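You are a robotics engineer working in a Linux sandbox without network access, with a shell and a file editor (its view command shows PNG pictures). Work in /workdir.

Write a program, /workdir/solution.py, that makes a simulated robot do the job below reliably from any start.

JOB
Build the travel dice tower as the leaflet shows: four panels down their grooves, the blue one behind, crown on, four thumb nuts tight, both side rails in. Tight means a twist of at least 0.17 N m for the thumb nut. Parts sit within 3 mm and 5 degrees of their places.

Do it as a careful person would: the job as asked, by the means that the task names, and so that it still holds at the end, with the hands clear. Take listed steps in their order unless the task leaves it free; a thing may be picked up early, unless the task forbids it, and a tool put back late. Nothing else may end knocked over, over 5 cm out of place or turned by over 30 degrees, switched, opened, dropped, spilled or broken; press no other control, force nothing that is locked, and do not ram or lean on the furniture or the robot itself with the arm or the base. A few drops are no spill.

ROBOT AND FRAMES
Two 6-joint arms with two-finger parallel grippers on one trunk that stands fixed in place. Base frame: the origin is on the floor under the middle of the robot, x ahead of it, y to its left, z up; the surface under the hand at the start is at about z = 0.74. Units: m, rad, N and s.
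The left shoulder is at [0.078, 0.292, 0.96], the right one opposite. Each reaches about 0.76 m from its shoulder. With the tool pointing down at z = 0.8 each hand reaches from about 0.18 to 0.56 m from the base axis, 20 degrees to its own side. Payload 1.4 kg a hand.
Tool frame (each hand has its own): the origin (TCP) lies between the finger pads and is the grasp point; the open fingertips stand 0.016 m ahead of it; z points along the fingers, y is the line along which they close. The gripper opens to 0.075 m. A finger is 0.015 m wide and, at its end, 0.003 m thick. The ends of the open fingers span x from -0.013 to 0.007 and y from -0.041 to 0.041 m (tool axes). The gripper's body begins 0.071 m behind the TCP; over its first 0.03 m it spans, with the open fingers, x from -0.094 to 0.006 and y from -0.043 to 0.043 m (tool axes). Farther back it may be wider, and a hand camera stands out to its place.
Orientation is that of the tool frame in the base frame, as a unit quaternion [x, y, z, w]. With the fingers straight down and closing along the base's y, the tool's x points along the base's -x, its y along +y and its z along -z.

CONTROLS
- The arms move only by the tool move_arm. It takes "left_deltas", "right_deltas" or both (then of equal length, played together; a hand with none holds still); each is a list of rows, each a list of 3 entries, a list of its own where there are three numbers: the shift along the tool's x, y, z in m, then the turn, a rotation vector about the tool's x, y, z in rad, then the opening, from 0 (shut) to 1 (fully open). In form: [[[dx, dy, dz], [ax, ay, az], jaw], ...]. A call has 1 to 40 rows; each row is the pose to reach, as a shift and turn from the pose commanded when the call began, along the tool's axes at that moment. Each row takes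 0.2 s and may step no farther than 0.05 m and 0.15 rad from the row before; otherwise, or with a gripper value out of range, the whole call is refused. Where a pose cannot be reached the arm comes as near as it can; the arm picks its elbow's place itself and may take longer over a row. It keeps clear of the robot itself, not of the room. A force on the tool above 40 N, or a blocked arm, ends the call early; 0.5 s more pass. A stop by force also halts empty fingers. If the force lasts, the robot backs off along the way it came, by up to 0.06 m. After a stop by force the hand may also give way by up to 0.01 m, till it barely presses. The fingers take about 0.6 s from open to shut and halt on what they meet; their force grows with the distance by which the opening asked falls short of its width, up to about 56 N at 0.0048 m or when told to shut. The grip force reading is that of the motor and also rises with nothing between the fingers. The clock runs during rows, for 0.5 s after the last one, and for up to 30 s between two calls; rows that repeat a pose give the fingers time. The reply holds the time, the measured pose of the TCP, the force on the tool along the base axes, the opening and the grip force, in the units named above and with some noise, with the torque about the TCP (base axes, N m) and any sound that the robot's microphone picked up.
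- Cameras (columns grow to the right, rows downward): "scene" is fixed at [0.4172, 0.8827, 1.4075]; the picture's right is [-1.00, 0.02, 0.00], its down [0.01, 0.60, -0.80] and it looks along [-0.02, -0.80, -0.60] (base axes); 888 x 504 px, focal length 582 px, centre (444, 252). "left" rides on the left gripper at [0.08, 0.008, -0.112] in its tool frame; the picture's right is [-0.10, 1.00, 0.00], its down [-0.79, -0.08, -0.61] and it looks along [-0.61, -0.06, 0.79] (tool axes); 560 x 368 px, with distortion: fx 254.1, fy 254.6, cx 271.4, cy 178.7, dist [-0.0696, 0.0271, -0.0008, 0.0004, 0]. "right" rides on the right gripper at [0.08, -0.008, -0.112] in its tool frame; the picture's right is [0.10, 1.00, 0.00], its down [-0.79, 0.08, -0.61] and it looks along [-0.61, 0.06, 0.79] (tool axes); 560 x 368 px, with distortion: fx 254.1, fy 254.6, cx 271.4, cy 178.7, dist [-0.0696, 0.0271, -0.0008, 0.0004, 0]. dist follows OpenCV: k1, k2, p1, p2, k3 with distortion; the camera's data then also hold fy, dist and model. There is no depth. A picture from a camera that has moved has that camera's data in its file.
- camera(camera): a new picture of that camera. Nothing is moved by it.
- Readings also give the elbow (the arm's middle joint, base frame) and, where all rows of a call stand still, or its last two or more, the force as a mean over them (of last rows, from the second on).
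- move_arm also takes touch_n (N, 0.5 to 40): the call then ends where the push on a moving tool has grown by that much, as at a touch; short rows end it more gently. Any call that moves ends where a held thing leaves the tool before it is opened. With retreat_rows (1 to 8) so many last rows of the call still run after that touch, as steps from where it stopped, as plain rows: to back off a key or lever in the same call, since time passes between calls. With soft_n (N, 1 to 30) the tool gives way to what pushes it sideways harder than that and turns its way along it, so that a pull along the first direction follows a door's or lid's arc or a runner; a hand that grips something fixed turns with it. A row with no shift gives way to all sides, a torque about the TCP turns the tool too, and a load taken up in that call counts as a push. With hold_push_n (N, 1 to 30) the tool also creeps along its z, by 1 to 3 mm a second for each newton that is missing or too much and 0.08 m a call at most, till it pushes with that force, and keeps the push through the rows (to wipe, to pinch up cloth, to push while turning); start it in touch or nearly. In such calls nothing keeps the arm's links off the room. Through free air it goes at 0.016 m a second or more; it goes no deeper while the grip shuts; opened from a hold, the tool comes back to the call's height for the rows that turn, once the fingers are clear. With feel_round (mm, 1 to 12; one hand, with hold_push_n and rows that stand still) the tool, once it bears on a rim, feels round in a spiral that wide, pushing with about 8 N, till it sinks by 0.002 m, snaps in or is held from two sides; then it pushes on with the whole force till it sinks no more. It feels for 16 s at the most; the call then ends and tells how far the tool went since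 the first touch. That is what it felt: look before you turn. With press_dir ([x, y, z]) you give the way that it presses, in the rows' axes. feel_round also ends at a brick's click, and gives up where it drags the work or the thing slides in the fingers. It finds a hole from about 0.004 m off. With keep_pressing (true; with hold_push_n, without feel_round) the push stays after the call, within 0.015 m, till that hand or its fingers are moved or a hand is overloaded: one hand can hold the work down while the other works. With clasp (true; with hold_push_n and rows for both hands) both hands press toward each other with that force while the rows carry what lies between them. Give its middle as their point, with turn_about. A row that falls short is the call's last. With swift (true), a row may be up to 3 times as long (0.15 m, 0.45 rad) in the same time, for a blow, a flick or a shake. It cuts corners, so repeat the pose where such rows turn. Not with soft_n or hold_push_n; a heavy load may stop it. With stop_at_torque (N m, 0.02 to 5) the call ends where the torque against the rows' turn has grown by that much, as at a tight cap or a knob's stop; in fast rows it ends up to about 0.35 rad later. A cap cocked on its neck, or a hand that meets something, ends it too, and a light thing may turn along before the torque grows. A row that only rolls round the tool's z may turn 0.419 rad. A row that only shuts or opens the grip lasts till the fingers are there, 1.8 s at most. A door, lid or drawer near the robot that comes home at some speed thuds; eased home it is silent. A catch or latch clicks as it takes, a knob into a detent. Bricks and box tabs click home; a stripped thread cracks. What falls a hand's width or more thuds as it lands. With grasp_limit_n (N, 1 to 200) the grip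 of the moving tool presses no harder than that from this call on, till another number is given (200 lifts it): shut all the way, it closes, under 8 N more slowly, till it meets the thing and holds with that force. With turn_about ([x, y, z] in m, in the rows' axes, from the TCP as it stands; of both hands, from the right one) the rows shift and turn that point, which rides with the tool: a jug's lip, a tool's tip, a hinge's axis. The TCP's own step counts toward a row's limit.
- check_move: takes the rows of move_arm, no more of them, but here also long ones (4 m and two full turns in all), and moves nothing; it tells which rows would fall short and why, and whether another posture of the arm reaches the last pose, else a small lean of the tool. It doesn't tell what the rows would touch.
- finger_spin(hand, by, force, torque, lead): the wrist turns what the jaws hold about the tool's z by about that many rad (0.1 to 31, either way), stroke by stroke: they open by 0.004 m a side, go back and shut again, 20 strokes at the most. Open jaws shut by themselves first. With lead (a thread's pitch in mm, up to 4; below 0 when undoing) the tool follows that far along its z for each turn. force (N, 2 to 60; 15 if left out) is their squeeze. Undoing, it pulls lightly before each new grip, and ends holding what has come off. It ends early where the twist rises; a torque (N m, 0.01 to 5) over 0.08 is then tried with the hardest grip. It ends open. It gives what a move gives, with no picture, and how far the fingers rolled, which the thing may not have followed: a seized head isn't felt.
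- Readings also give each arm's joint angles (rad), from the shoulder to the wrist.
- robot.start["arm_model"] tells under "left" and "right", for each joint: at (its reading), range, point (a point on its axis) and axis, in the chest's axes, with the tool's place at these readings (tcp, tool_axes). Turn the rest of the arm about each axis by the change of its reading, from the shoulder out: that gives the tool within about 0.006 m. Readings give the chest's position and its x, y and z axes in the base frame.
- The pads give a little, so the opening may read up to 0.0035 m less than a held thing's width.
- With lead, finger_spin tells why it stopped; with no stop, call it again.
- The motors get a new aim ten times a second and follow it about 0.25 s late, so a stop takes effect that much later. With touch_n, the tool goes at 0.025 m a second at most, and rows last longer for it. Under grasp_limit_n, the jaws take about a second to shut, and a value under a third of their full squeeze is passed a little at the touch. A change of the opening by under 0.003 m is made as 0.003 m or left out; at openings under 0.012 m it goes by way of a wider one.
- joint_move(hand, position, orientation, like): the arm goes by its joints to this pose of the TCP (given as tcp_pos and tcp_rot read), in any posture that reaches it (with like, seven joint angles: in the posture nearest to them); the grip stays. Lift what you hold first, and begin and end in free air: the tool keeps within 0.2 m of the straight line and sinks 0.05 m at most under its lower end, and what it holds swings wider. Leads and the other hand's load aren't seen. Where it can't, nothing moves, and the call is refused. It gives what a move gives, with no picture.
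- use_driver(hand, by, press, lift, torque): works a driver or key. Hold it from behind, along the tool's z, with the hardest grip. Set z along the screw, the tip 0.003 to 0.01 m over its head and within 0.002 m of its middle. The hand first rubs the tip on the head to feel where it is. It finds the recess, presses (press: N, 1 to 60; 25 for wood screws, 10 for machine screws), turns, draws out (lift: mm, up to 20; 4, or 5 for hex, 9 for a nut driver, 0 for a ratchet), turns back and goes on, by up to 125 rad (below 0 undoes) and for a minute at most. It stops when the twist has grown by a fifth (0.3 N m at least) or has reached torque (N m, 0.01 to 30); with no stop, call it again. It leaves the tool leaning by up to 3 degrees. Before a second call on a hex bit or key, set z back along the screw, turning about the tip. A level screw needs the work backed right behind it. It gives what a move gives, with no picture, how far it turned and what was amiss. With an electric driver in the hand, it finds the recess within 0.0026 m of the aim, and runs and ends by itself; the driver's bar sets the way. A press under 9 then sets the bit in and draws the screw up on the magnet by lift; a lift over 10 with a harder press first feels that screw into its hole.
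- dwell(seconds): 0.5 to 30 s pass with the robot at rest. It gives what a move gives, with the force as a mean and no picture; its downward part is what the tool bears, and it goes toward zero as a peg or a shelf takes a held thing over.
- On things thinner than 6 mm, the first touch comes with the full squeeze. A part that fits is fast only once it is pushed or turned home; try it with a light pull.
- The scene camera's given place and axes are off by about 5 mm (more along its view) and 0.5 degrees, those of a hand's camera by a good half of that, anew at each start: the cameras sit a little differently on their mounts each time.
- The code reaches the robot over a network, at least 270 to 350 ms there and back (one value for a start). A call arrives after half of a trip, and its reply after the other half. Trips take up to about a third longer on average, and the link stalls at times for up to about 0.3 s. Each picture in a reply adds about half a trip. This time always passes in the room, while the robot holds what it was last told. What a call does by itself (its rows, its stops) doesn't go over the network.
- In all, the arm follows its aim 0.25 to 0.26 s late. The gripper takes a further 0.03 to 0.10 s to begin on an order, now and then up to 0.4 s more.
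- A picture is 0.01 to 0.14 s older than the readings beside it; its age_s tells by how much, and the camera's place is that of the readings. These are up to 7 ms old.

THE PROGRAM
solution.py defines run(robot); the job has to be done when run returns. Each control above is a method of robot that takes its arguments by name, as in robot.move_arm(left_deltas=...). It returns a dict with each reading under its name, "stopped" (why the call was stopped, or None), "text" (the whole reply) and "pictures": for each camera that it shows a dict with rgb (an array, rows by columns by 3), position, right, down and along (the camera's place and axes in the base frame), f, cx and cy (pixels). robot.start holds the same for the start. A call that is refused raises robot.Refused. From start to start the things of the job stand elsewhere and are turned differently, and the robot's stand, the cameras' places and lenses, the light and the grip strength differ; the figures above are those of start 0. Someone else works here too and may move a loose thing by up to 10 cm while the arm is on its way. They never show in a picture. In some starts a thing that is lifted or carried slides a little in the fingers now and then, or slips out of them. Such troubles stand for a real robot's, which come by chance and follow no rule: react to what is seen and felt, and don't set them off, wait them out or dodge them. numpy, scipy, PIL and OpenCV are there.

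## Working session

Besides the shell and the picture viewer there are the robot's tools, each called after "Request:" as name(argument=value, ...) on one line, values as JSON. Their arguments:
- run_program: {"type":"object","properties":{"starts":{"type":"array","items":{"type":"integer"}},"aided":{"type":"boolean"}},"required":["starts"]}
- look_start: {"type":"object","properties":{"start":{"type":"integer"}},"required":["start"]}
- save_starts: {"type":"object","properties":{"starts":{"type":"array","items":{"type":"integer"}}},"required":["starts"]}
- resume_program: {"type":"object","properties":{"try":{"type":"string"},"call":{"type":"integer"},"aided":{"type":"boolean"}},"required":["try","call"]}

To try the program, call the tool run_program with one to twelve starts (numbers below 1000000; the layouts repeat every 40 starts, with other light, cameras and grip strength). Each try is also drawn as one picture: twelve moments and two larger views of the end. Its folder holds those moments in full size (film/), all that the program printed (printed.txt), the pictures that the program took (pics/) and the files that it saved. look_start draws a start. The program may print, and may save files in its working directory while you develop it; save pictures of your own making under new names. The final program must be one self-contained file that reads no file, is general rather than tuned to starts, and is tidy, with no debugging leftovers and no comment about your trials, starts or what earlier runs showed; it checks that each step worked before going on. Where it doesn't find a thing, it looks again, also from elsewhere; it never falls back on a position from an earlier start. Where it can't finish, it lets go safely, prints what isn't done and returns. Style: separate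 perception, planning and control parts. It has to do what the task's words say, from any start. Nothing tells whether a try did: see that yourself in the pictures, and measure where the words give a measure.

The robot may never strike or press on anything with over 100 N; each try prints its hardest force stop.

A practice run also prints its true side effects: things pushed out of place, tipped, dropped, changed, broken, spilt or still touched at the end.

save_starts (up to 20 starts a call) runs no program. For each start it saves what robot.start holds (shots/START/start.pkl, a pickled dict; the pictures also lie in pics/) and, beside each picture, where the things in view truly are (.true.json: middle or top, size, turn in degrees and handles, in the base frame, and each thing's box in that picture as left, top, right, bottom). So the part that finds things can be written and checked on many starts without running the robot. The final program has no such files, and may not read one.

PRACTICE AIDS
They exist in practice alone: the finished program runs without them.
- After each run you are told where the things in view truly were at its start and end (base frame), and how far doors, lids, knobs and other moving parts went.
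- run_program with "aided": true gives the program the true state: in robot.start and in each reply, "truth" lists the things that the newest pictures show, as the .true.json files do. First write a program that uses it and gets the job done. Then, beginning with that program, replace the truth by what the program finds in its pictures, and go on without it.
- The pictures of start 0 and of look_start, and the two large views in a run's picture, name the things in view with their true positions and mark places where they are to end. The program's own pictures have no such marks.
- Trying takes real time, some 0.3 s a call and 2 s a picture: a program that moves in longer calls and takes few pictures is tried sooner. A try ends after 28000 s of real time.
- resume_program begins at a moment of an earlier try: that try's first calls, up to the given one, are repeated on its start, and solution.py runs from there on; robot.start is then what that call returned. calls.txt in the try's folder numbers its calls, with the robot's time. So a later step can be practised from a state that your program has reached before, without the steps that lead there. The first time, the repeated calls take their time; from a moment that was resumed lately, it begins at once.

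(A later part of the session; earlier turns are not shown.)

```bash
cd /workdir; wc -l src/*.py; cp -r src bak/src_028
```

```text
   128 src/10_geometry.py
   112 src/20_arm.py
   249 src/30_shapes.py
   229 src/40_vision.py
   394 src/50_world.py
   460 src/60_planning.py
   141 src/70_control.py
   674 src/80_job.py
  2387 total
```

```bash
cd /workdir; sed -n 1,420p src/80_job.py
```

```text
# ======================================================================
# The job
# ======================================================================

JOLT = sd6(0.8, 0, 0, 0.4)
NUDGED = (sd6(3, 0.1, 0.05, 1.5),)
SHOVED = NUDGED + (sd6(12, 0.1, 0.05, 6),)
SLID = (sd_in_pads(3, 3), sd_in_pads(8, 9))
LIGHT_GRIP = 18
TWIST_AIMS = (0.34, 0.32, 0.3, 0.28)  # N m as read, friction included; less if the fingers keep slipping


class Builder:
    """The steps of the job and the skills that they share."""

    def __init__(self, robot):
        self.world = World(robot.start)
        self.arms = Arms(robot, self.world)
        self.start_pictures = robot.start['pictures']

    # -- looking

    def look(self, hand, *names, wider=NUDGED):
        """Takes a picture and corrects the poses of these things; tells for each whether it was seen."""
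        world = self.world
        view, seen = world.view(hand, self.arms.picture(hand)), []
        for name in names:
            by_crown = name == 'frame' and world.things['crown'].parent == 'frame' and world.recognise(view, 'crown', wider)
            if world.root(name):
                leeway = SLID[:1 + (name not in NUTS)] if name not in NUTS or world.root(name) == hand else ()
            else:
                leeway = () if by_crown or name != 'frame' and world.base(name) == 'frame' else wider
            seen.append(world.recognise(view, name, leeway) or by_crown or False)
        return seen

    def face(self, hand, groups, distances, unlike=(), **wishes):
        """Takes a hand to where its camera sees these groups of points."""
        for attempt in range(2):
            for q in choose_view(self.world, hand, groups, distances, unlike, **wishes):
                if np.array_equal(q, self.world.q[hand]) or self.arms.travel(hand, q, jaw=OPENING):
                    return self.world.camera(hand)[0][:3, 3]
            if attempt or self.holding(OTHER[hand]):
                raise Trouble(f'the {hand} hand finds no place to look from')
            self.arms.park(OTHER[hand])

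    def holding(self, hand):
        return next((name for name in self.world.known() if self.world.things[name].parent == hand), None)

    def eye_at(self, point):
        """The free hand that is nearer to a point."""
        return max(SIDE, key=lambda hand: (not self.holding(hand), SIDE[hand] * point[1]))

    def eye_for(self, name):
        world = self.world
        return self.eye_at((world.pose(name) if name in world.known() else world.things[name].last_seen)[:3, 3])

    def inspect(self, hand, name, also=(), before=(), unlike=(), wider=NUDGED, tries=3):
        """Looks at a thing from one place after another, until it is seen."""
        eyes, size = list(unlike), self.world.things[name].shape.radius
        for _ in range(tries):
            eyes.append(self.face(hand, [marks_of(self.world, name)], (0.17 + 0.6 * size, 0.22 + size), eyes))
            if self.look(hand, *before, name, *also, wider=wider)[len(before)]:
                return True
        return False

    def find(self, hand, name, centre, reach):
        """Searches the table round a point for the frame, the stand or the tray."""
        world, eyes, thing = self.world, [], self.world.things[name]
        near_yaw, shape = None if thing.last_seen is None else yaw_of(thing.last_seen), None
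        if name == 'stand':
            shape = stand_shape([panel for panel in world.on('stand') if panel != 'clear'])
        elif name == 'frame':
            shape = frame_shape(b for part in world.on('frame') if part != 'clear'
                                for b in world.things[part].shape.placed(world.things[part].T))
        for attempt in range(7):
            spot = np.array(centre) + world.rng.uniform(-0.08, 0.08, 2) * (attempt > 0)
            eyes.append(self.face(hand, [disc(spot, 0.15, TABLE + 0.03)], (0.33, 0.45), eyes[-2:]))
            view = world.view(hand, self.arms.picture(hand))
            for seen in world.scan(view, name, centre, reach, shape, near_yaw=near_yaw if attempt < 4 else None)[:1]:
                if seen.merit() > 0.52:
                    world.adopt(hand, name, seen)
                    if self.inspect(hand, name, unlike=eyes[-1:], wider=SHOVED, tries=2):
                        return
                    world.forget(name, remember=False)
        raise Trouble(f'the {name} was not found')

    # -- the first look round

    def learn_cameras(self):
        for hand in SIDE:
            picture = self.start_pictures[hand]
            for attempt in range(4):
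                if self.world.learn_mount(hand, picture):
                    break
                self.arms.slide(hand, shift(0, 0.03 * SIDE[hand], 0) @ self.world.pose(hand) @ turn('z', 0.2))
                picture = self.arms.picture(hand)
            self.world.view(hand, picture)

    def survey(self):
        world = self.world
        if 'tray' not in world.known():
            self.find('right', 'tray', (0.44, -0.28), 0.2)
        if 'stand' not in world.known():
            self.find('left', 'stand', (0.41, 0.3), 0.2)
        self.arms.park('right')
        middle = (world.pose('stand')[:2, 3] + world.pose('tray')[:2, 3]) / 2
        if 'frame' not in world.known():
            self.find('left', 'frame', middle, 0.2)
        world.charted = True
        self.arms.park('left')
        if not self.inspect('right', 'frame', also=['tray', 'stand'], wider=SHOVED):
            world.forget('frame')
            raise Trouble('the frame is not where it was seen')
        self.find_fittings()
        self.arms.park('right')
        front = min(apply(world.pose(name), world.things[name].shape.corners)[:, 0].min() for name in ('stand', 'tray'))
        strip = lattice(front - span(0, 0.13, 5), middle[1] + span(-0.1, 0.1, 5), [TABLE + MM])
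        eyes = []
        while len(eyes) < 3 and (not eyes or world.table_edge > max(front - 0.07, 0.22)):
            eyes.append(self.face('left', [strip], (0.26, 0.34), eyes))
            self.look('left', 'frame', 'stand', 'tray')
            world.find_table_edge(world.latest['left'], front, middle[1])

    def find_fittings(self):
        """Searches the tray, and round where they were last, for the missing crown, nuts and rails."""
        world, eyes = self.world, []
        leads = {kind: [] for kind in (('crown',), NUTS, RAILS)}
        spots, unseen = places_to_search(world)
        near = np.linalg.norm(spots[:, None] - spots, axis=2) < 0.11
        for _ in range(18):
            if set(FITTINGS) <= set(world.known()):
                return
            unseen[world.solid(FITTINGS).distance(spots - (0, 0, 6 * MM)) < 0] = 0
            best = (near @ unseen + 0.01 * world.rng.random(len(spots))).argmax()
            hand, wanted = self.eye_at(spots[best]), near[best] & (unseen >= np.median(unseen[near[best]]))
            eyes.append(self.face(hand, [spots[wanted]], (0.22, 0.32), eyes[-2:]))
            self.look(hand, 'tray', 'frame')
            for kind, poses in leads.items():
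                world.spot_fittings(world.latest[hand], kind, spots[best], 0.16, poses)
            unseen[world.in_sight(hand, spots) & (np.linalg.norm(spots - spots[best], axis=1) < 0.16)] *= 0.45
            unseen[wanted] *= 0.8
        raise Trouble('not found: ' + ', '.join(name for name in FITTINGS if name not in world.known()))

    # -- taking and letting go

    def stand_off(self, hand, T, room=None):
        """Joint readings a little back from a tool pose; with `room`, where that has space for them."""
        poses = np.array([shift(0, 0, up) @ T @ shift(0, 0, -back) for up, back in
                          [(0.012, 0.045), (0.005, 0.04), (0.03, 0.02), (0.042, 0.0), (0.0, 0.03)]])
        q, slack = self.world.joints_for(hand, within_reach(hand, poses, self.world.joints_for))
        return q[np.minimum(np.minimum(slack, room.gaps(q) if room else 1), SPARE_REACH / 2).argmax()]

    def reach_for(self, hand, name, grip):
        """Looks at a thing from just above and goes down round it with open fingers."""
        world, arms, kind = self.world, self.arms, kind_of(name)
        planned, holder = world.pose(name), world.things[name].parent
        arms.go(hand, self.stand_off(hand, planned @ grip, Room(world, hand, opening=OPENING, partner=False)), jaw=OPENING)
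        seen = self.look(hand, *([holder] if holder else ['tray'] * (name in FITTINGS)), name)
        if not (seen[-1] or holder and seen[0]) or apart(planned, world.pose(name))[0] > 0.012:
            raise Trouble(f'the {name} is not where it was')
        T = world.pose(name) @ grip
        arms.slide(hand, T @ shift(0, 0, -0.03), jaw=WIDTH[kind] + MARGIN[kind])
        arms.sync(hand)
        arms.slide(hand, T @ shift(0, 0, -0.01), step=7 * MM)
        arms.settle(hand, T, within=1.2 * MM)

    def feels(self, hand, name):
        """Whether the fingers stand as far apart as this thing is wide."""
        return -3.5 * MM < self.world.opening[hand] - WIDTH[kind_of(name)] < 2.5 * MM

    def take(self, hand, name, grip):
        world = self.world
        self.reach_for(hand, name, grip)
        self.arms.grip(hand, 0)
        print('gripped', name, world.opening[hand], untwist(inv(grip) @ world.relative(hand, name)))
        if not self.feels(hand, name):
            self.let_go(hand)
            raise Trouble(f'the fingers missed the {name}')
        world.things[name].taken_from = world.things[name].parent, world.things[name].T
        world.put(name, hand, self.between_pads(world.relative(name, hand), grip), sd_in_pads(1.5, 1.2))

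    @staticmethod
    def between_pads(held, grip):
        """A thing's pose in the tool, squared up and centred as the pads make it."""
        off = untwist(held @ grip)
        return twist(off * [1, 0, 1, 0, 1, 0]) @ inv(grip)

    def let_go(self, hand):
        """Opens the fingers a little and draws the hand back."""
        world, arms = self.world, self.arms
        arms.grip(hand, min(world.opening[hand] + RELEASE, OPENING))
        arms.slide(hand, world.chain(hand, self.stand_off(hand, arms.target(hand)))[6])

    # -- the frame

    def place_frame(self):
        """Carries the empty frame to where both hands reach it."""
        world = self.world
        goal = choose_frame_place(world)
        for _ in range(8):
            distance, angle = apart(world.pose('frame'), goal)
            if distance < 7 * MM and angle < 0.06:
                return
            way = frame_way(world, goal)
            hand, grip, count = choose_frame_grip(world, way)
            if hand is None:
                raise Trouble('the frame is out of reach')
            self.arms.park(OTHER[hand])
            self.take(hand, 'frame', grip)
            self.carry_frame(hand, way[:count])
            if not self.inspect(hand, 'frame', also=['stand', 'tray'], wider=SHOVED):
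                raise Trouble('the frame is not where it was put')
        raise Trouble('the frame does not get to its place')

    def carry_frame(self, hand, way):
        world, arms = self.world, self.arms
        grip, unloaded = inv(world.things['frame'].T), arms.lag[hand]
        raised = shift(0, 0, 9 * MM) @ arms.target(hand)
        for _ in range(4):
            arms.slide(hand, raised, step=4 * MM)
            arms.sync(hand)
            print('lift', untwist(inv(raised) @ world.pose(hand)), untwist(arms.lag[hand]), arms.reply[hand + '_force'])
        arms.follow(hand, shift(0, 0, 9 * MM) @ way @ grip)
        print('carried', untwist(inv(way[-1]) @ world.pose('frame')))
        arms.sync(hand)
        arms.slide(hand, shift(0, 0, 5 * MM) @ way[-1] @ grip, step=3 * MM)
        arms.lag[hand] = unloaded
        arms.slide(hand, way[-1] @ grip, step=3 * MM)
        print('down', untwist(inv(way[-1]) @ world.pose('frame')))
        self.leave_frame(hand)
        self.let_go(hand)

    def leave_frame(self, hand):
        """Lowers the frame onto the table, unless it stands there already."""
        world, T = self.world, self.world.pose('frame')
        standing = flat(T[0, 3], T[1, 3], TABLE, yaw_of(T))
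        if T[2, 3] > TABLE + 3 * MM and self.feels(hand, 'frame'):
            self.arms.slide(hand, standing @ inv(world.things['frame'].T), step=3 * MM)
        world.put('frame', None, standing, sd6(3, 0.2, 0.05, 1.5))

    # -- parts on their way to the frame

    def fetch(self, hand, name, seat):
        """Takes and lifts a part, unless the hand has it already, and tells its way into its seat."""
        world, arms = self.world, self.arms
        frame = world.pose('frame')[None]
        if self.holding(hand) != name:
            plan = rate_plans(world, hand, name, seat, frame)[1][0]
            if plan is None:
                raise Trouble(f'the {name} is out of reach')
            self.take(hand, name, plan[0])
            arms.slide(hand, shift(0, 0, 0.035) @ arms.target(hand), step=6 * MM)
            arms.sync(hand)
            self.look(hand, name)
        return rate_plans(world, hand, name, seat, frame, inv(world.relative(name, hand)))[1][0][1]

    def tool_for(self, hand, name, T):
        """The tool's pose that gives a held part this pose in the frame."""
        return self.world.pose('frame') @ T @ inv(self.world.relative(name, hand))

    def watch(self, hand, way):
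        """Measures a held part against the frame with both cameras; tells how much doubt (m) is left."""
        world, name = self.world, way.name
        seen = np.array([self.look(eye, 'frame', name) for eye in (hand, OTHER[hand])], bool)
        doubt = max(world.doubt(name, 'frame', (s * way.half * MM, 0, 0)) for s in (-1, 1))
        print('watch', way.values(world.relative(name, 'frame')), 'doubt %.2f' % (1000 * doubt))
        return doubt if seen.any(0).all() else math.inf

    def present(self, hand, way):
        """Brings a held part near its seat, and the other hand to where it sees both."""
        world, name, eyes = self.world, way.name, []
        q = world.joints_for(hand, np.array([self.tool_for(hand, name, T) for T in way.passes()]))[0]
        self.arms.go(hand, q[1])
        mouth = apply(world.pose('frame') @ way.seat, (0, 0, way.depth * MM))
        for bearable in (1.05, 1.2, 1.6):
            groups = [marks_of(world, 'frame', mouth), marks_of(world, name, mouth)]
            near, steep = ((0.11, 0.19), 0.0) if name in NUTS else ((0.17, 0.25), 0.3)
            eyes.append(self.face(OTHER[hand], groups, near, eyes, partner=q, steep=steep))
            if self.watch(hand, way) < bearable * MM:
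                return self.arms.sync(hand)
        raise Trouble(f'the {name} cannot be seen well enough over the frame')

    def steer(self, hand, way, *rows):
        """Takes a held part through rows of Entry values; tells where it has got to."""
        self.arms.follow(hand, [self.tool_for(hand, way.name, way.pose(*row)) for row in rows])
        at = way.values(self.world.relative(way.name, 'frame'))
        print('steer', np.array(rows[-1]), '->', at, self.arms.reply[hand + '_force'])
        return at

    def poise(self, hand, way, values, within=1.2 * MM):
        self.arms.settle(hand, self.tool_for(hand, way.name, way.pose(*values)), way.half * MM * 2, within, 5 * MM)

    def deliver(self, hand, name, seat, insert, holder='frame'):
        """Puts a part in a seat by the given skill, which tells whether it went in."""
        world, way, done = self.world, self.fetch(hand, name, seat), False
        self.present(hand, way)
        try:
            done = insert(hand, way)
        finally:
            world.loosen('frame', JOLT)
            if not done and self.feels(hand, name):
                self.withdraw(hand, way)
        if not done:
            raise Trouble(f'the {name} did not go in')
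        T = way.seat @ shift(0, 0, NUT_TRAVEL * MM * (insert == self.insert_nut))
        drop = max((world.relative(name, 'frame') - T)[2, 3] / MM, 0)
        world.put(name, holder, world.relative('frame', holder) @ T, sd6(0.5, 1.2 + 0.5 * drop, 0.3, 0.3))
        if name in RAILS:
            world.loosen(name, np.array([2 * MM, 0, 1.5 * MM, 0, 0.04, 0]))
        self.let_go(hand)

    def fit_part(self, name):
        """Takes a part to its seat with the hand that reaches best; a nut may change hands on the crown."""
        world, seat = self.world, SEAT[name]
        if world.things[name].parent != 'frame' or name in RAILS and self.stands_high(name):
            hand = world.root(name)
            if not hand:
                self.stand_up(name)
                hand, rating = choose_hand(world, name, seat)
                if name in NUTS and rating < 0.02 and world.pose(name)[2, 3] < TABLE + 0.1:
                    self.deliver(choose_hand(world, name, NUT_REST)[0], name, NUT_REST, self.set_down, 'crown')
                    hand = choose_hand(world, name, seat)[0]
            self.deliver(hand, name, seat, getattr(self, 'insert_' + kind_of(name)))
        self.check_seated(name)

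    def withdraw(self, hand, way):
        height = way.values(self.world.relative(way.name, 'frame'))[2]
        self.arms.slide(hand, shift(0, 0, (12 - min(height, 0)) * MM) @ self.world.pose(hand), step=5 * MM)
        self.arms.sync(hand)

    def stands_high(self, name):
        """Looks at a part that has been let go, and tells whether it has stuck on its way down."""
        world, eyes = self.world, []
        seen = any([self.look(eye, 'frame', name, wider=())[1] for eye in SIDE])
        for bearable in (1, 1.3) if name in RAILS else (2,):
            if not seen or max(world.doubt(name, 'frame', end) for end in ends_of(name)) > bearable * MM:
                seen |= self.inspect(self.eye_for(name), name, before=['frame'], unlike=eyes, wider=())
                eyes.append(world.camera(self.eye_for(name))[0][:3, 3])
        if not seen:
            raise Trouble(f'the {name} is not seen in its place')
        print('seated', untwist(inv(SEAT[name]) @ world.relative(name, 'frame')), self.over_seat(name), max(world.doubt(name, 'frame', end) for end in ends_of(name)))
        return self.over_seat(name) > {'panel': 4, 'crown': 2, 'rail': 3.2, 'nut': math.inf}[kind_of(name)]

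    def over_seat(self, name):
        """How far (mm) a part is above its seat, at its higher end."""
        return (apply(self.world.relative(name, 'frame'), ends_of(name))[:, 2].max() - SEAT[name][2, 3]) / MM

    def check_seated(self, name):
        """Sees that a part is in its seat; a panel or the crown is pressed home if it stands high."""
        high = self.stands_high(name)
        if high and name not in RAILS:
            self.press_home(name)
            high = self.stands_high(name)
        if high:
            raise Trouble(f'the {name} does not go home')
        if name in PANELS:
            self.note_home(name, self.world.things[name].T, 0.4)

    def note_home(self, name, T, doubt):
        """Takes a part that had the pose T in the frame to have sunk into its seat."""
        self.world.put(name, 'frame', shift(0, 0, (SEAT[name] - T)[2, 3]) @ T, sd6(0.5, doubt, 0.3, 0.3))

    def press_home(self, name):
        """Takes hold of a part that has stuck and works it down."""
        world = self.world
        hand = choose_hand(world, name, SEAT[name])[0]
        plan = rate_plans(world, hand, name, SEAT[name], world.pose('frame')[None])[1][0]
        if plan is None:
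            raise Trouble(f'the {name} is out of reach')
        self.take(hand, name, plan[0])
        T = world.things[name].taken_from[1]
        self.arms.follow(hand, [self.tool_for(hand, name, shift(0, 0, (SEAT[name][2, 3] - T[2, 3] - 8 * MM) * k / 16) @ T
                                              @ turn('y', 0.02 * math.sin(k * math.pi / 2))) for k in range(1, 17)])
        self.note_home(name, T, 1.2)
        self.let_go(hand)

    def lower_home(self, hand, way, reach):
        """Lets a part that has entered down into its seat, as far as the fingers have room."""
        lifts = np.arange(0, 30, 2)
        tools = shift(0, 0, lifts * MM) @ way.seat @ inv(self.world.relative(way.name, hand))
        short = lifts[np.argmax(finger_room(self.world, way.name, tools) > 2.5 * MM)]
        goal, height = (short or -5) - way.depth, way.values(self.world.relative(way.name, 'frame'))[2]
        while height > short + 3 - way.depth:
            low = max(goal, height - 55)
            before, height = height, self.steer(hand, way, *[(reach, 0, h) for h in np.arange(low, height, 5)[::-1]])[2]
            if height > before - 2:
                return height < (25 if way.name in PANELS else 5) - way.depth
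        return True

    # -- the skills for each kind of part

    def insert_panel(self, hand, way):
        """One corner of the foot is swept along a post till it slips into the groove; then the other sinks in."""
        self.arms.slide(hand, self.tool_for(hand, way.name, way.pose(*OVER_GROOVE)), step=5 * MM)
        self.arms.sync(hand)
        self.watch(hand, way)
        self.poise(hand, way, (31, -2, -4, 0.1, 0.16))
        at = self.steer(hand, way, *np.linspace((31, -2, -4, 0.1, 0.16), (38.5, -2, -4, 0.1, 0.16), 5))
        inside, last = min(at[0] + 2.4, 38.5), (38.5, -2, -4, 0.1, 0.16)
        for sweep in (5, -6, 8, -9):
            far, pressed = (41, sweep, -4, 0.1, 0.16), (43.5, 0, -4, 0.1, 0.08)
            at, last = self.steer(hand, way, *np.linspace(last, far, 9), *np.linspace(far, pressed, 7)), pressed
            if at[0] > inside:
                break
        self.steer(hand, way, *np.linspace(pressed, (43.5, 0, -4, 0.1, 0), 4),
                   *[(43.5 - k / 5, 0, -4 - k / 3, 0.1 - k / 150, 0.025 * math.sin(k * math.pi / 3)) for k in range(1, 13)],
                   *np.linspace((41, 0, -8, 0.02, 0), (40, 0, -16, 0, 0), 4))
        for swing in (0.04, 0.07, None):
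            at = way.values(self.world.relative(way.name, 'frame'))
            if at[2] + 79 * at[3] < -8:
                return self.lower_home(hand, way, PANEL_HALF)
            if swing:
                self.steer(hand, way, *[(42, 0, -12 - k / 4, 0, swing * math.sin(k * math.pi / 4)) for k in range(1, 17)])
        return False

    def insert_crown(self, hand, way):
        """The crown circles a little as it sinks onto the studs' points."""
        self.poise(hand, way, (0, 0, 4))
```

```bash
cd /workdir; sed -n 420,680p src/80_job.py
```

```text
        self.poise(hand, way, (0, 0, 4))
        self.watch(hand, way)
        self.poise(hand, way, (0, 0, 3), 0.8 * MM)
        for radius in (1.5, 3, 4.5):
            t = np.arange(1, 19)
            wide = radius * np.minimum(1, np.minimum(t, 18 - t) / 4)
            at = self.steer(hand, way, *np.column_stack([wide * np.cos(t), wide * np.sin(t), 2 - 0.55 * t, 0 * t, 0.008 * wide * np.sin(0.6 * t)]))
            if at[2] < -4.5:
                return self.lower_home(hand, way, 0)
        return False

    def insert_rail(self, hand, way):
        """One end of the rail goes into the slot and, clear of its floor, along to its end; then the other sinks in."""
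        self.arms.slide(hand, self.tool_for(hand, way.name, way.pose(46, 0, 7, 0.08)), step=5 * MM)
        self.arms.sync(hand)
        self.watch(hand, way)
        self.poise(hand, way, (46, 0, 3, 0.08))
        for swing in (1.5, 3, 4.5):
            self.steer(hand, way, *[(46, swing * math.sin(k * math.pi / 3), 2 - 0.65 * k, 0.08) for k in range(1, 13)])
            self.steer(hand, way, *[(reach, 0, -3.5, 0.08) for reach in span(47, 53 + swing / 2, 7)])
            at = self.steer(hand, way, *[(54 - k / 4, 0, -4 - 0.45 * k, max(0.08 - 0.009 * k, -0.01), 0.012 * swing * math.sin(k * math.pi / 3))
                                         for k in range(1, 13)], (48, 0, -10), (48, 0, -10))
            if max(at[2], at[2] + 96 * at[3]) < -4:
                return True
            self.steer(hand, way, (48, 0, -4, 0.04), (46, 0, -1, 0.08))
        return False

    def set_down(self, hand, way):
        self.poise(hand, way, (0, 0, 3 - way.depth))
        return self.steer(hand, way, *[(0, 0, h - way.depth) for h in (1, -1, -3, -3)])[2] < 2 - way.depth

    def insert_nut(self, hand, way):
        """The nut is set on the stud's point, turned and pulled lightly, at spot after spot till it holds."""
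        self.poise(hand, way, (0, 0, 5))
        for radius, count in [(0, 1), (0, 1), (1.8, 5), (3.4, 9)]:
            self.watch(hand, way)
            for angle in np.arange(count) * 4 * math.pi / count:
                x, y = radius * math.cos(angle), radius * math.sin(angle)
                self.poise(hand, way, (x, y, 3.5), 0.8 * MM)
                self.steer(hand, way, *[(x, y, height) for height in (2.5, 1.5, 0.5, -0.5, -1.5, -3)],
                           *[(x + 1.5 * math.cos(t), y + 1.5 * math.sin(t), -4) for t in range(7)])
                pressed = self.steer(hand, way, *[(x, y, -5, 0, yaw) for yaw in span(0, FIRST_TURN, 10)])[2]
                pulled = self.steer(hand, way, *[(x, y, height, 0, FIRST_TURN) for height in (0, 6, 6, 6)])[2]
                if pulled < min(pressed + 5, 1.6):
                    self.steer(hand, way, *[(x, y, -3, 0, FIRST_TURN)] * 2)
                    return True
        return False

    def screw_down(self, name):
        """Turns a nut down its thread, stroke by stroke with a light grip, and then tight."""
        world, arms = self.world, self.arms
        if world.things[name].parent != 'frame':
            self.fit_part(name)
        hand, G = choose_stroke(world, name)
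        if hand is None:
            raise Trouble(f'the {name} is out of reach')
        arms.park(OTHER[hand])
        self.reach_for(hand, name, G[0])
        arms.lag[hand], wide, height, down = np.eye(4), WIDTH['nut'] + MARGIN['nut'], NUT_TRAVEL, False
        aims = itertools.chain(TWIST_AIMS, itertools.repeat(TWIST_AIMS[-1]))
        for _ in range(int(12 + 10 * NUT_TRAVEL / (STROKE_STEP * len(G)))):
            nut = world.pose(name)
            here = np.argmin([apart(world.pose(hand), T)[1] for T in nut @ G])
            back = nut @ G[np.r_[here:0:-3, 0, 0, 0]]
            arms.follow(hand, back, [wide] * (len(back) - 1) + [0], swift=True, grasp_limit_n=HARDEST_GRIP if down else LIGHT_GRIP)
            if not self.feels(hand, name):
                raise Trouble(f'the fingers missed the {name}')
            if down:
                resists = self.tighten(hand, nut, G[0], next(aims))
            else:
                arms.follow(hand, nut @ G[np.r_[2:len(G):2, -1]], swift=True, stop_at_torque=0.1)
                resists = bool(arms.reply['stopped'])
            arms.grip(hand, wide)
            world.loosen(name, sd6(0, 0.6, 0, 0))
            world.loosen('frame', JOLT / 3)
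            if not any(self.look(hand, 'frame', name)):
                raise Trouble('the frame is not where it was')
            before, height = height, self.over_seat(name)
            print('stroke', height, down, resists)
            if down and resists and height < 1.5:
                return self.let_go(hand)
            down = not down and (resists and height < 1.5 or max(before, height) < 0.2)
        raise Trouble(f'the {name} does not get tight')

    def tighten(self, hand, nut, grip, aim):
        """Turns by small steps till the twist is there, and presses the tower down so that it doesn't turn along."""
        arms, pressed, twists = self.arms, shift(0, 0, -12 * MM) @ nut, [0.0]
        arms.follow(hand, through([nut @ grip, pressed @ grip], 4 * MM, 1))
        for angle in np.arange(0.05, 0.85, 0.05):
            arms.follow(hand, [pressed @ turn('z', -angle) @ grip] * 2)
            twists.append(arms.reply[hand + '_ft_torque'][2])
            if np.mean(twists[-2:]) > aim:
                break
        arms.follow(hand, through([pressed @ turn('z', -angle) @ grip, nut @ turn('z', 0.05 - angle) @ grip], 4 * MM, 1))
        print('twists', twists)
        return np.mean(twists[-2:]) > aim

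    # -- when something has gone wrong

    def free_hand(self, hand):
        """Notes a part that has left the fingers; lets go of what isn't carried, and lifts the hand."""
        world, name = self.world, self.holding(hand)
        if name == 'frame':
            self.leave_frame(hand)
        elif name and self.feels(hand, name):
            return
        elif name:
            world.forget(name)
        if world.opening[hand] < OPENING - 5 * MM:
            self.let_go(hand)
        self.arms.rise(hand)

    def relocate(self, name):
        """Looks at the frame, the stand or the tray, and searches for it if it has gone; tells how far it moved."""
        world, hand = self.world, self.eye_for(name)
        if name in world.known():
            before = world.pose(name)
            if self.inspect(hand, name, wider=SHOVED, tries=2):
                return apart(before, world.pose(name))[0]
            world.forget(name)
        self.find(hand, name, world.things[name].last_seen[:2, 3], 0.14)
        return apart(world.things[name].last_seen, world.pose(name))[0]

    def seek(self, name):
        """Looks for a part that has gone: in its seat and where it was taken from, then round about."""
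        world, thing = self.world, self.world.things[name]
        world.forget(name)
        for holder, T in [('frame', SEAT[name] @ shift(0, 0, 3 * MM)), thing.taken_from] if thing.taken_from else []:
            world.put(name, holder, T, sd6(1, 3, 0.5, 1))
            if self.inspect(self.eye_for(name), name, before=[holder or 'tray'], wider=(), tries=2):
                return
            world.forget(name, remember=False)
        if name in PANELS:
            raise Trouble(f'the {name} is neither in the stand nor in its grooves')
        self.find_fittings()

    def study_nut(self, name):
        """Looks closely at a loose nut from several sides, and notes which way up it lies."""
        world, hand, eyes, views = self.world, self.eye_for(name), [], []
        middle, weight, rival = apply(world.pose(name), world.things[name].shape.middle), 0, 0
        while len(views) < 3 or len(views) < 6 and rival > 0.82 * weight:
            eyes.append(self.face(hand, [marks_of(world, name)], (0.14, 0.2), eyes[-3:], steep=0.1))
            self.look(hand, 'tray', 'frame')
            views.append(world.rests_seen(world.latest[hand], name, middle))
            T, weight, rival = weigh_rests(views)
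        print('postures', T is not None and posture_of(T), weight, rival, len(views))
        if weight < 3 * len(views):
            world.forget(name)
            raise Trouble(f'the {name} is not where it was')
        world.put(name, None, T, sd6(3, 0.3, 0.1, 10))
        world.recognise(world.latest[hand], name)

    def stand_up(self, name):
        """Rights a fallen nut: the hand takes it leaning one way and sets it down leaning the other."""
        world, arms, tumbles = self.world, self.arms, 0
        while posture_of(world.pose(name)):
            hand, grip, T = choose_tumble(world, name)
            tumbles += 1
            if hand is None or tumbles > 5:
                raise Trouble(f'the fallen {name} cannot be stood up')
            self.take(hand, name, grip)
            arms.slide(hand, shift(0, 0, 0.035) @ arms.target(hand), step=6 * MM)
            arms.go(hand, world.joints_for(hand, shift(0, 0, 0.03) @ T)[0])
            arms.settle(hand, T, within=1.5 * MM)
            world.put(name, None, world.pose(name), sd6(3, 3, 1, 1))
            self.let_go(hand)
            self.study_nut(name)

    def put_back(self, hand):
        """Sets a held part down where it was taken from."""
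        world, arms, name = self.world, self.arms, self.holding(hand)
        holder, T = world.things[name].taken_from
        clear = 22 * MM if holder == 'stand' else 3 * MM

        def tool(up, across=0.0):
            return shift(0, 0, up) @ world.pose(holder) @ T @ shift(0, across) @ inv(world.relative(name, hand))
        arms.go(hand, world.joints_for(hand, tool(0.035))[0])
        self.look(hand, holder or 'tray', name)
        arms.settle(hand, tool(clear))
        arms.follow(hand, [tool(up, 0.1 * up * math.sin(k)) for k, up in enumerate(np.arange(clear, -3 * MM, -MM))])
        world.put(name, holder, T, sd6(1.5, 0.5, 0.5, 1))
        self.let_go(hand)

    def survey_again(self, subject):
        """Finds the frame anew, and the stand or the tray that a step takes its part from."""
        world, thing = self.world, self.world.things.get(subject)
        self.relocate('frame')
        for name in ('stand', 'tray'):
            needed = subject == 'frame' or thing and thing.parent not in ('frame', *SIDE) and (subject in PANELS) == (name == 'stand')
            if (needed or name not in world.known()) and self.relocate(name) > 5 * MM and name == 'tray':
                for fitting in set(FITTINGS) & set(world.on(None)):
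                    world.forget(fitting)

    def recover(self, subject, afresh):
        """Frees the hands and finds again what a step needs; with `afresh`, a held part is put back first."""
        world = self.world
        for hand in SIDE:
            self.free_hand(hand)
        if world.table_edge is None:
            return
        try:
            world.charted = False
            self.survey_again(subject)
        finally:
            world.charted = True
        if world.root(subject) in SIDE:
            if afresh:
                self.put_back(world.root(subject))
        elif subject in SEAT:
            if subject not in world.known() or not self.inspect(self.eye_for(subject), subject, tries=2):
                self.seek(subject)
        self.find_fittings()
        if subject in NUTS and world.things[subject].parent in (None, 'crown'):
            self.study_nut(subject)

    # -- the leaflet

    def steps(self):
        """Each step's title, the thing that it handles, and its action."""
        def each(verb, action, names):
            return [(f'{verb} the {name}', name, functools.partial(action, name)) for name in names]
        return [('learn the cameras', None, self.learn_cameras), ('find the kit', None, self.survey),
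                ('set the frame', 'frame', self.place_frame), *each('fit', self.fit_part, PANELS + ('crown',) + NUTS),
                *each('tighten', self.screw_down, NUTS), *each('fit', self.fit_part, RAILS)]

    def clear_hands(self):
        """Puts back what the hands still hold and takes them away from the work."""
        for hand in SIDE:
            self.free_hand(hand)
            if self.holding(hand):
                self.put_back(hand)
        for hand in SIDE:
            self.arms.park(hand)

    def insist(self, title, subject, action):
        """Tries a step several times, each time a little differently; tells whether it worked."""
        for attempt in range(7):
            self.world.whim = 0.005 * attempt
            try:
                if attempt:
                    self.recover(subject, afresh=attempt in (3, 5))
                action()
                return True
            except (Trouble, np.linalg.LinAlgError) as trouble:
                print(f'{title}: {trouble}', loud=True)
        return False


def run(robot):
    builder = Builder(robot)
    left_over = list(itertools.dropwhile(lambda step: builder.insist(*step), builder.steps()))
    titles = [title for title, _, _ in left_over]
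    if not builder.insist('clear the hands', None, builder.clear_hands):
        titles.append('clear the hands')
    print('Not done: ' + ', '.join(titles) if titles else 'The dice tower is built.', loud=True)
```

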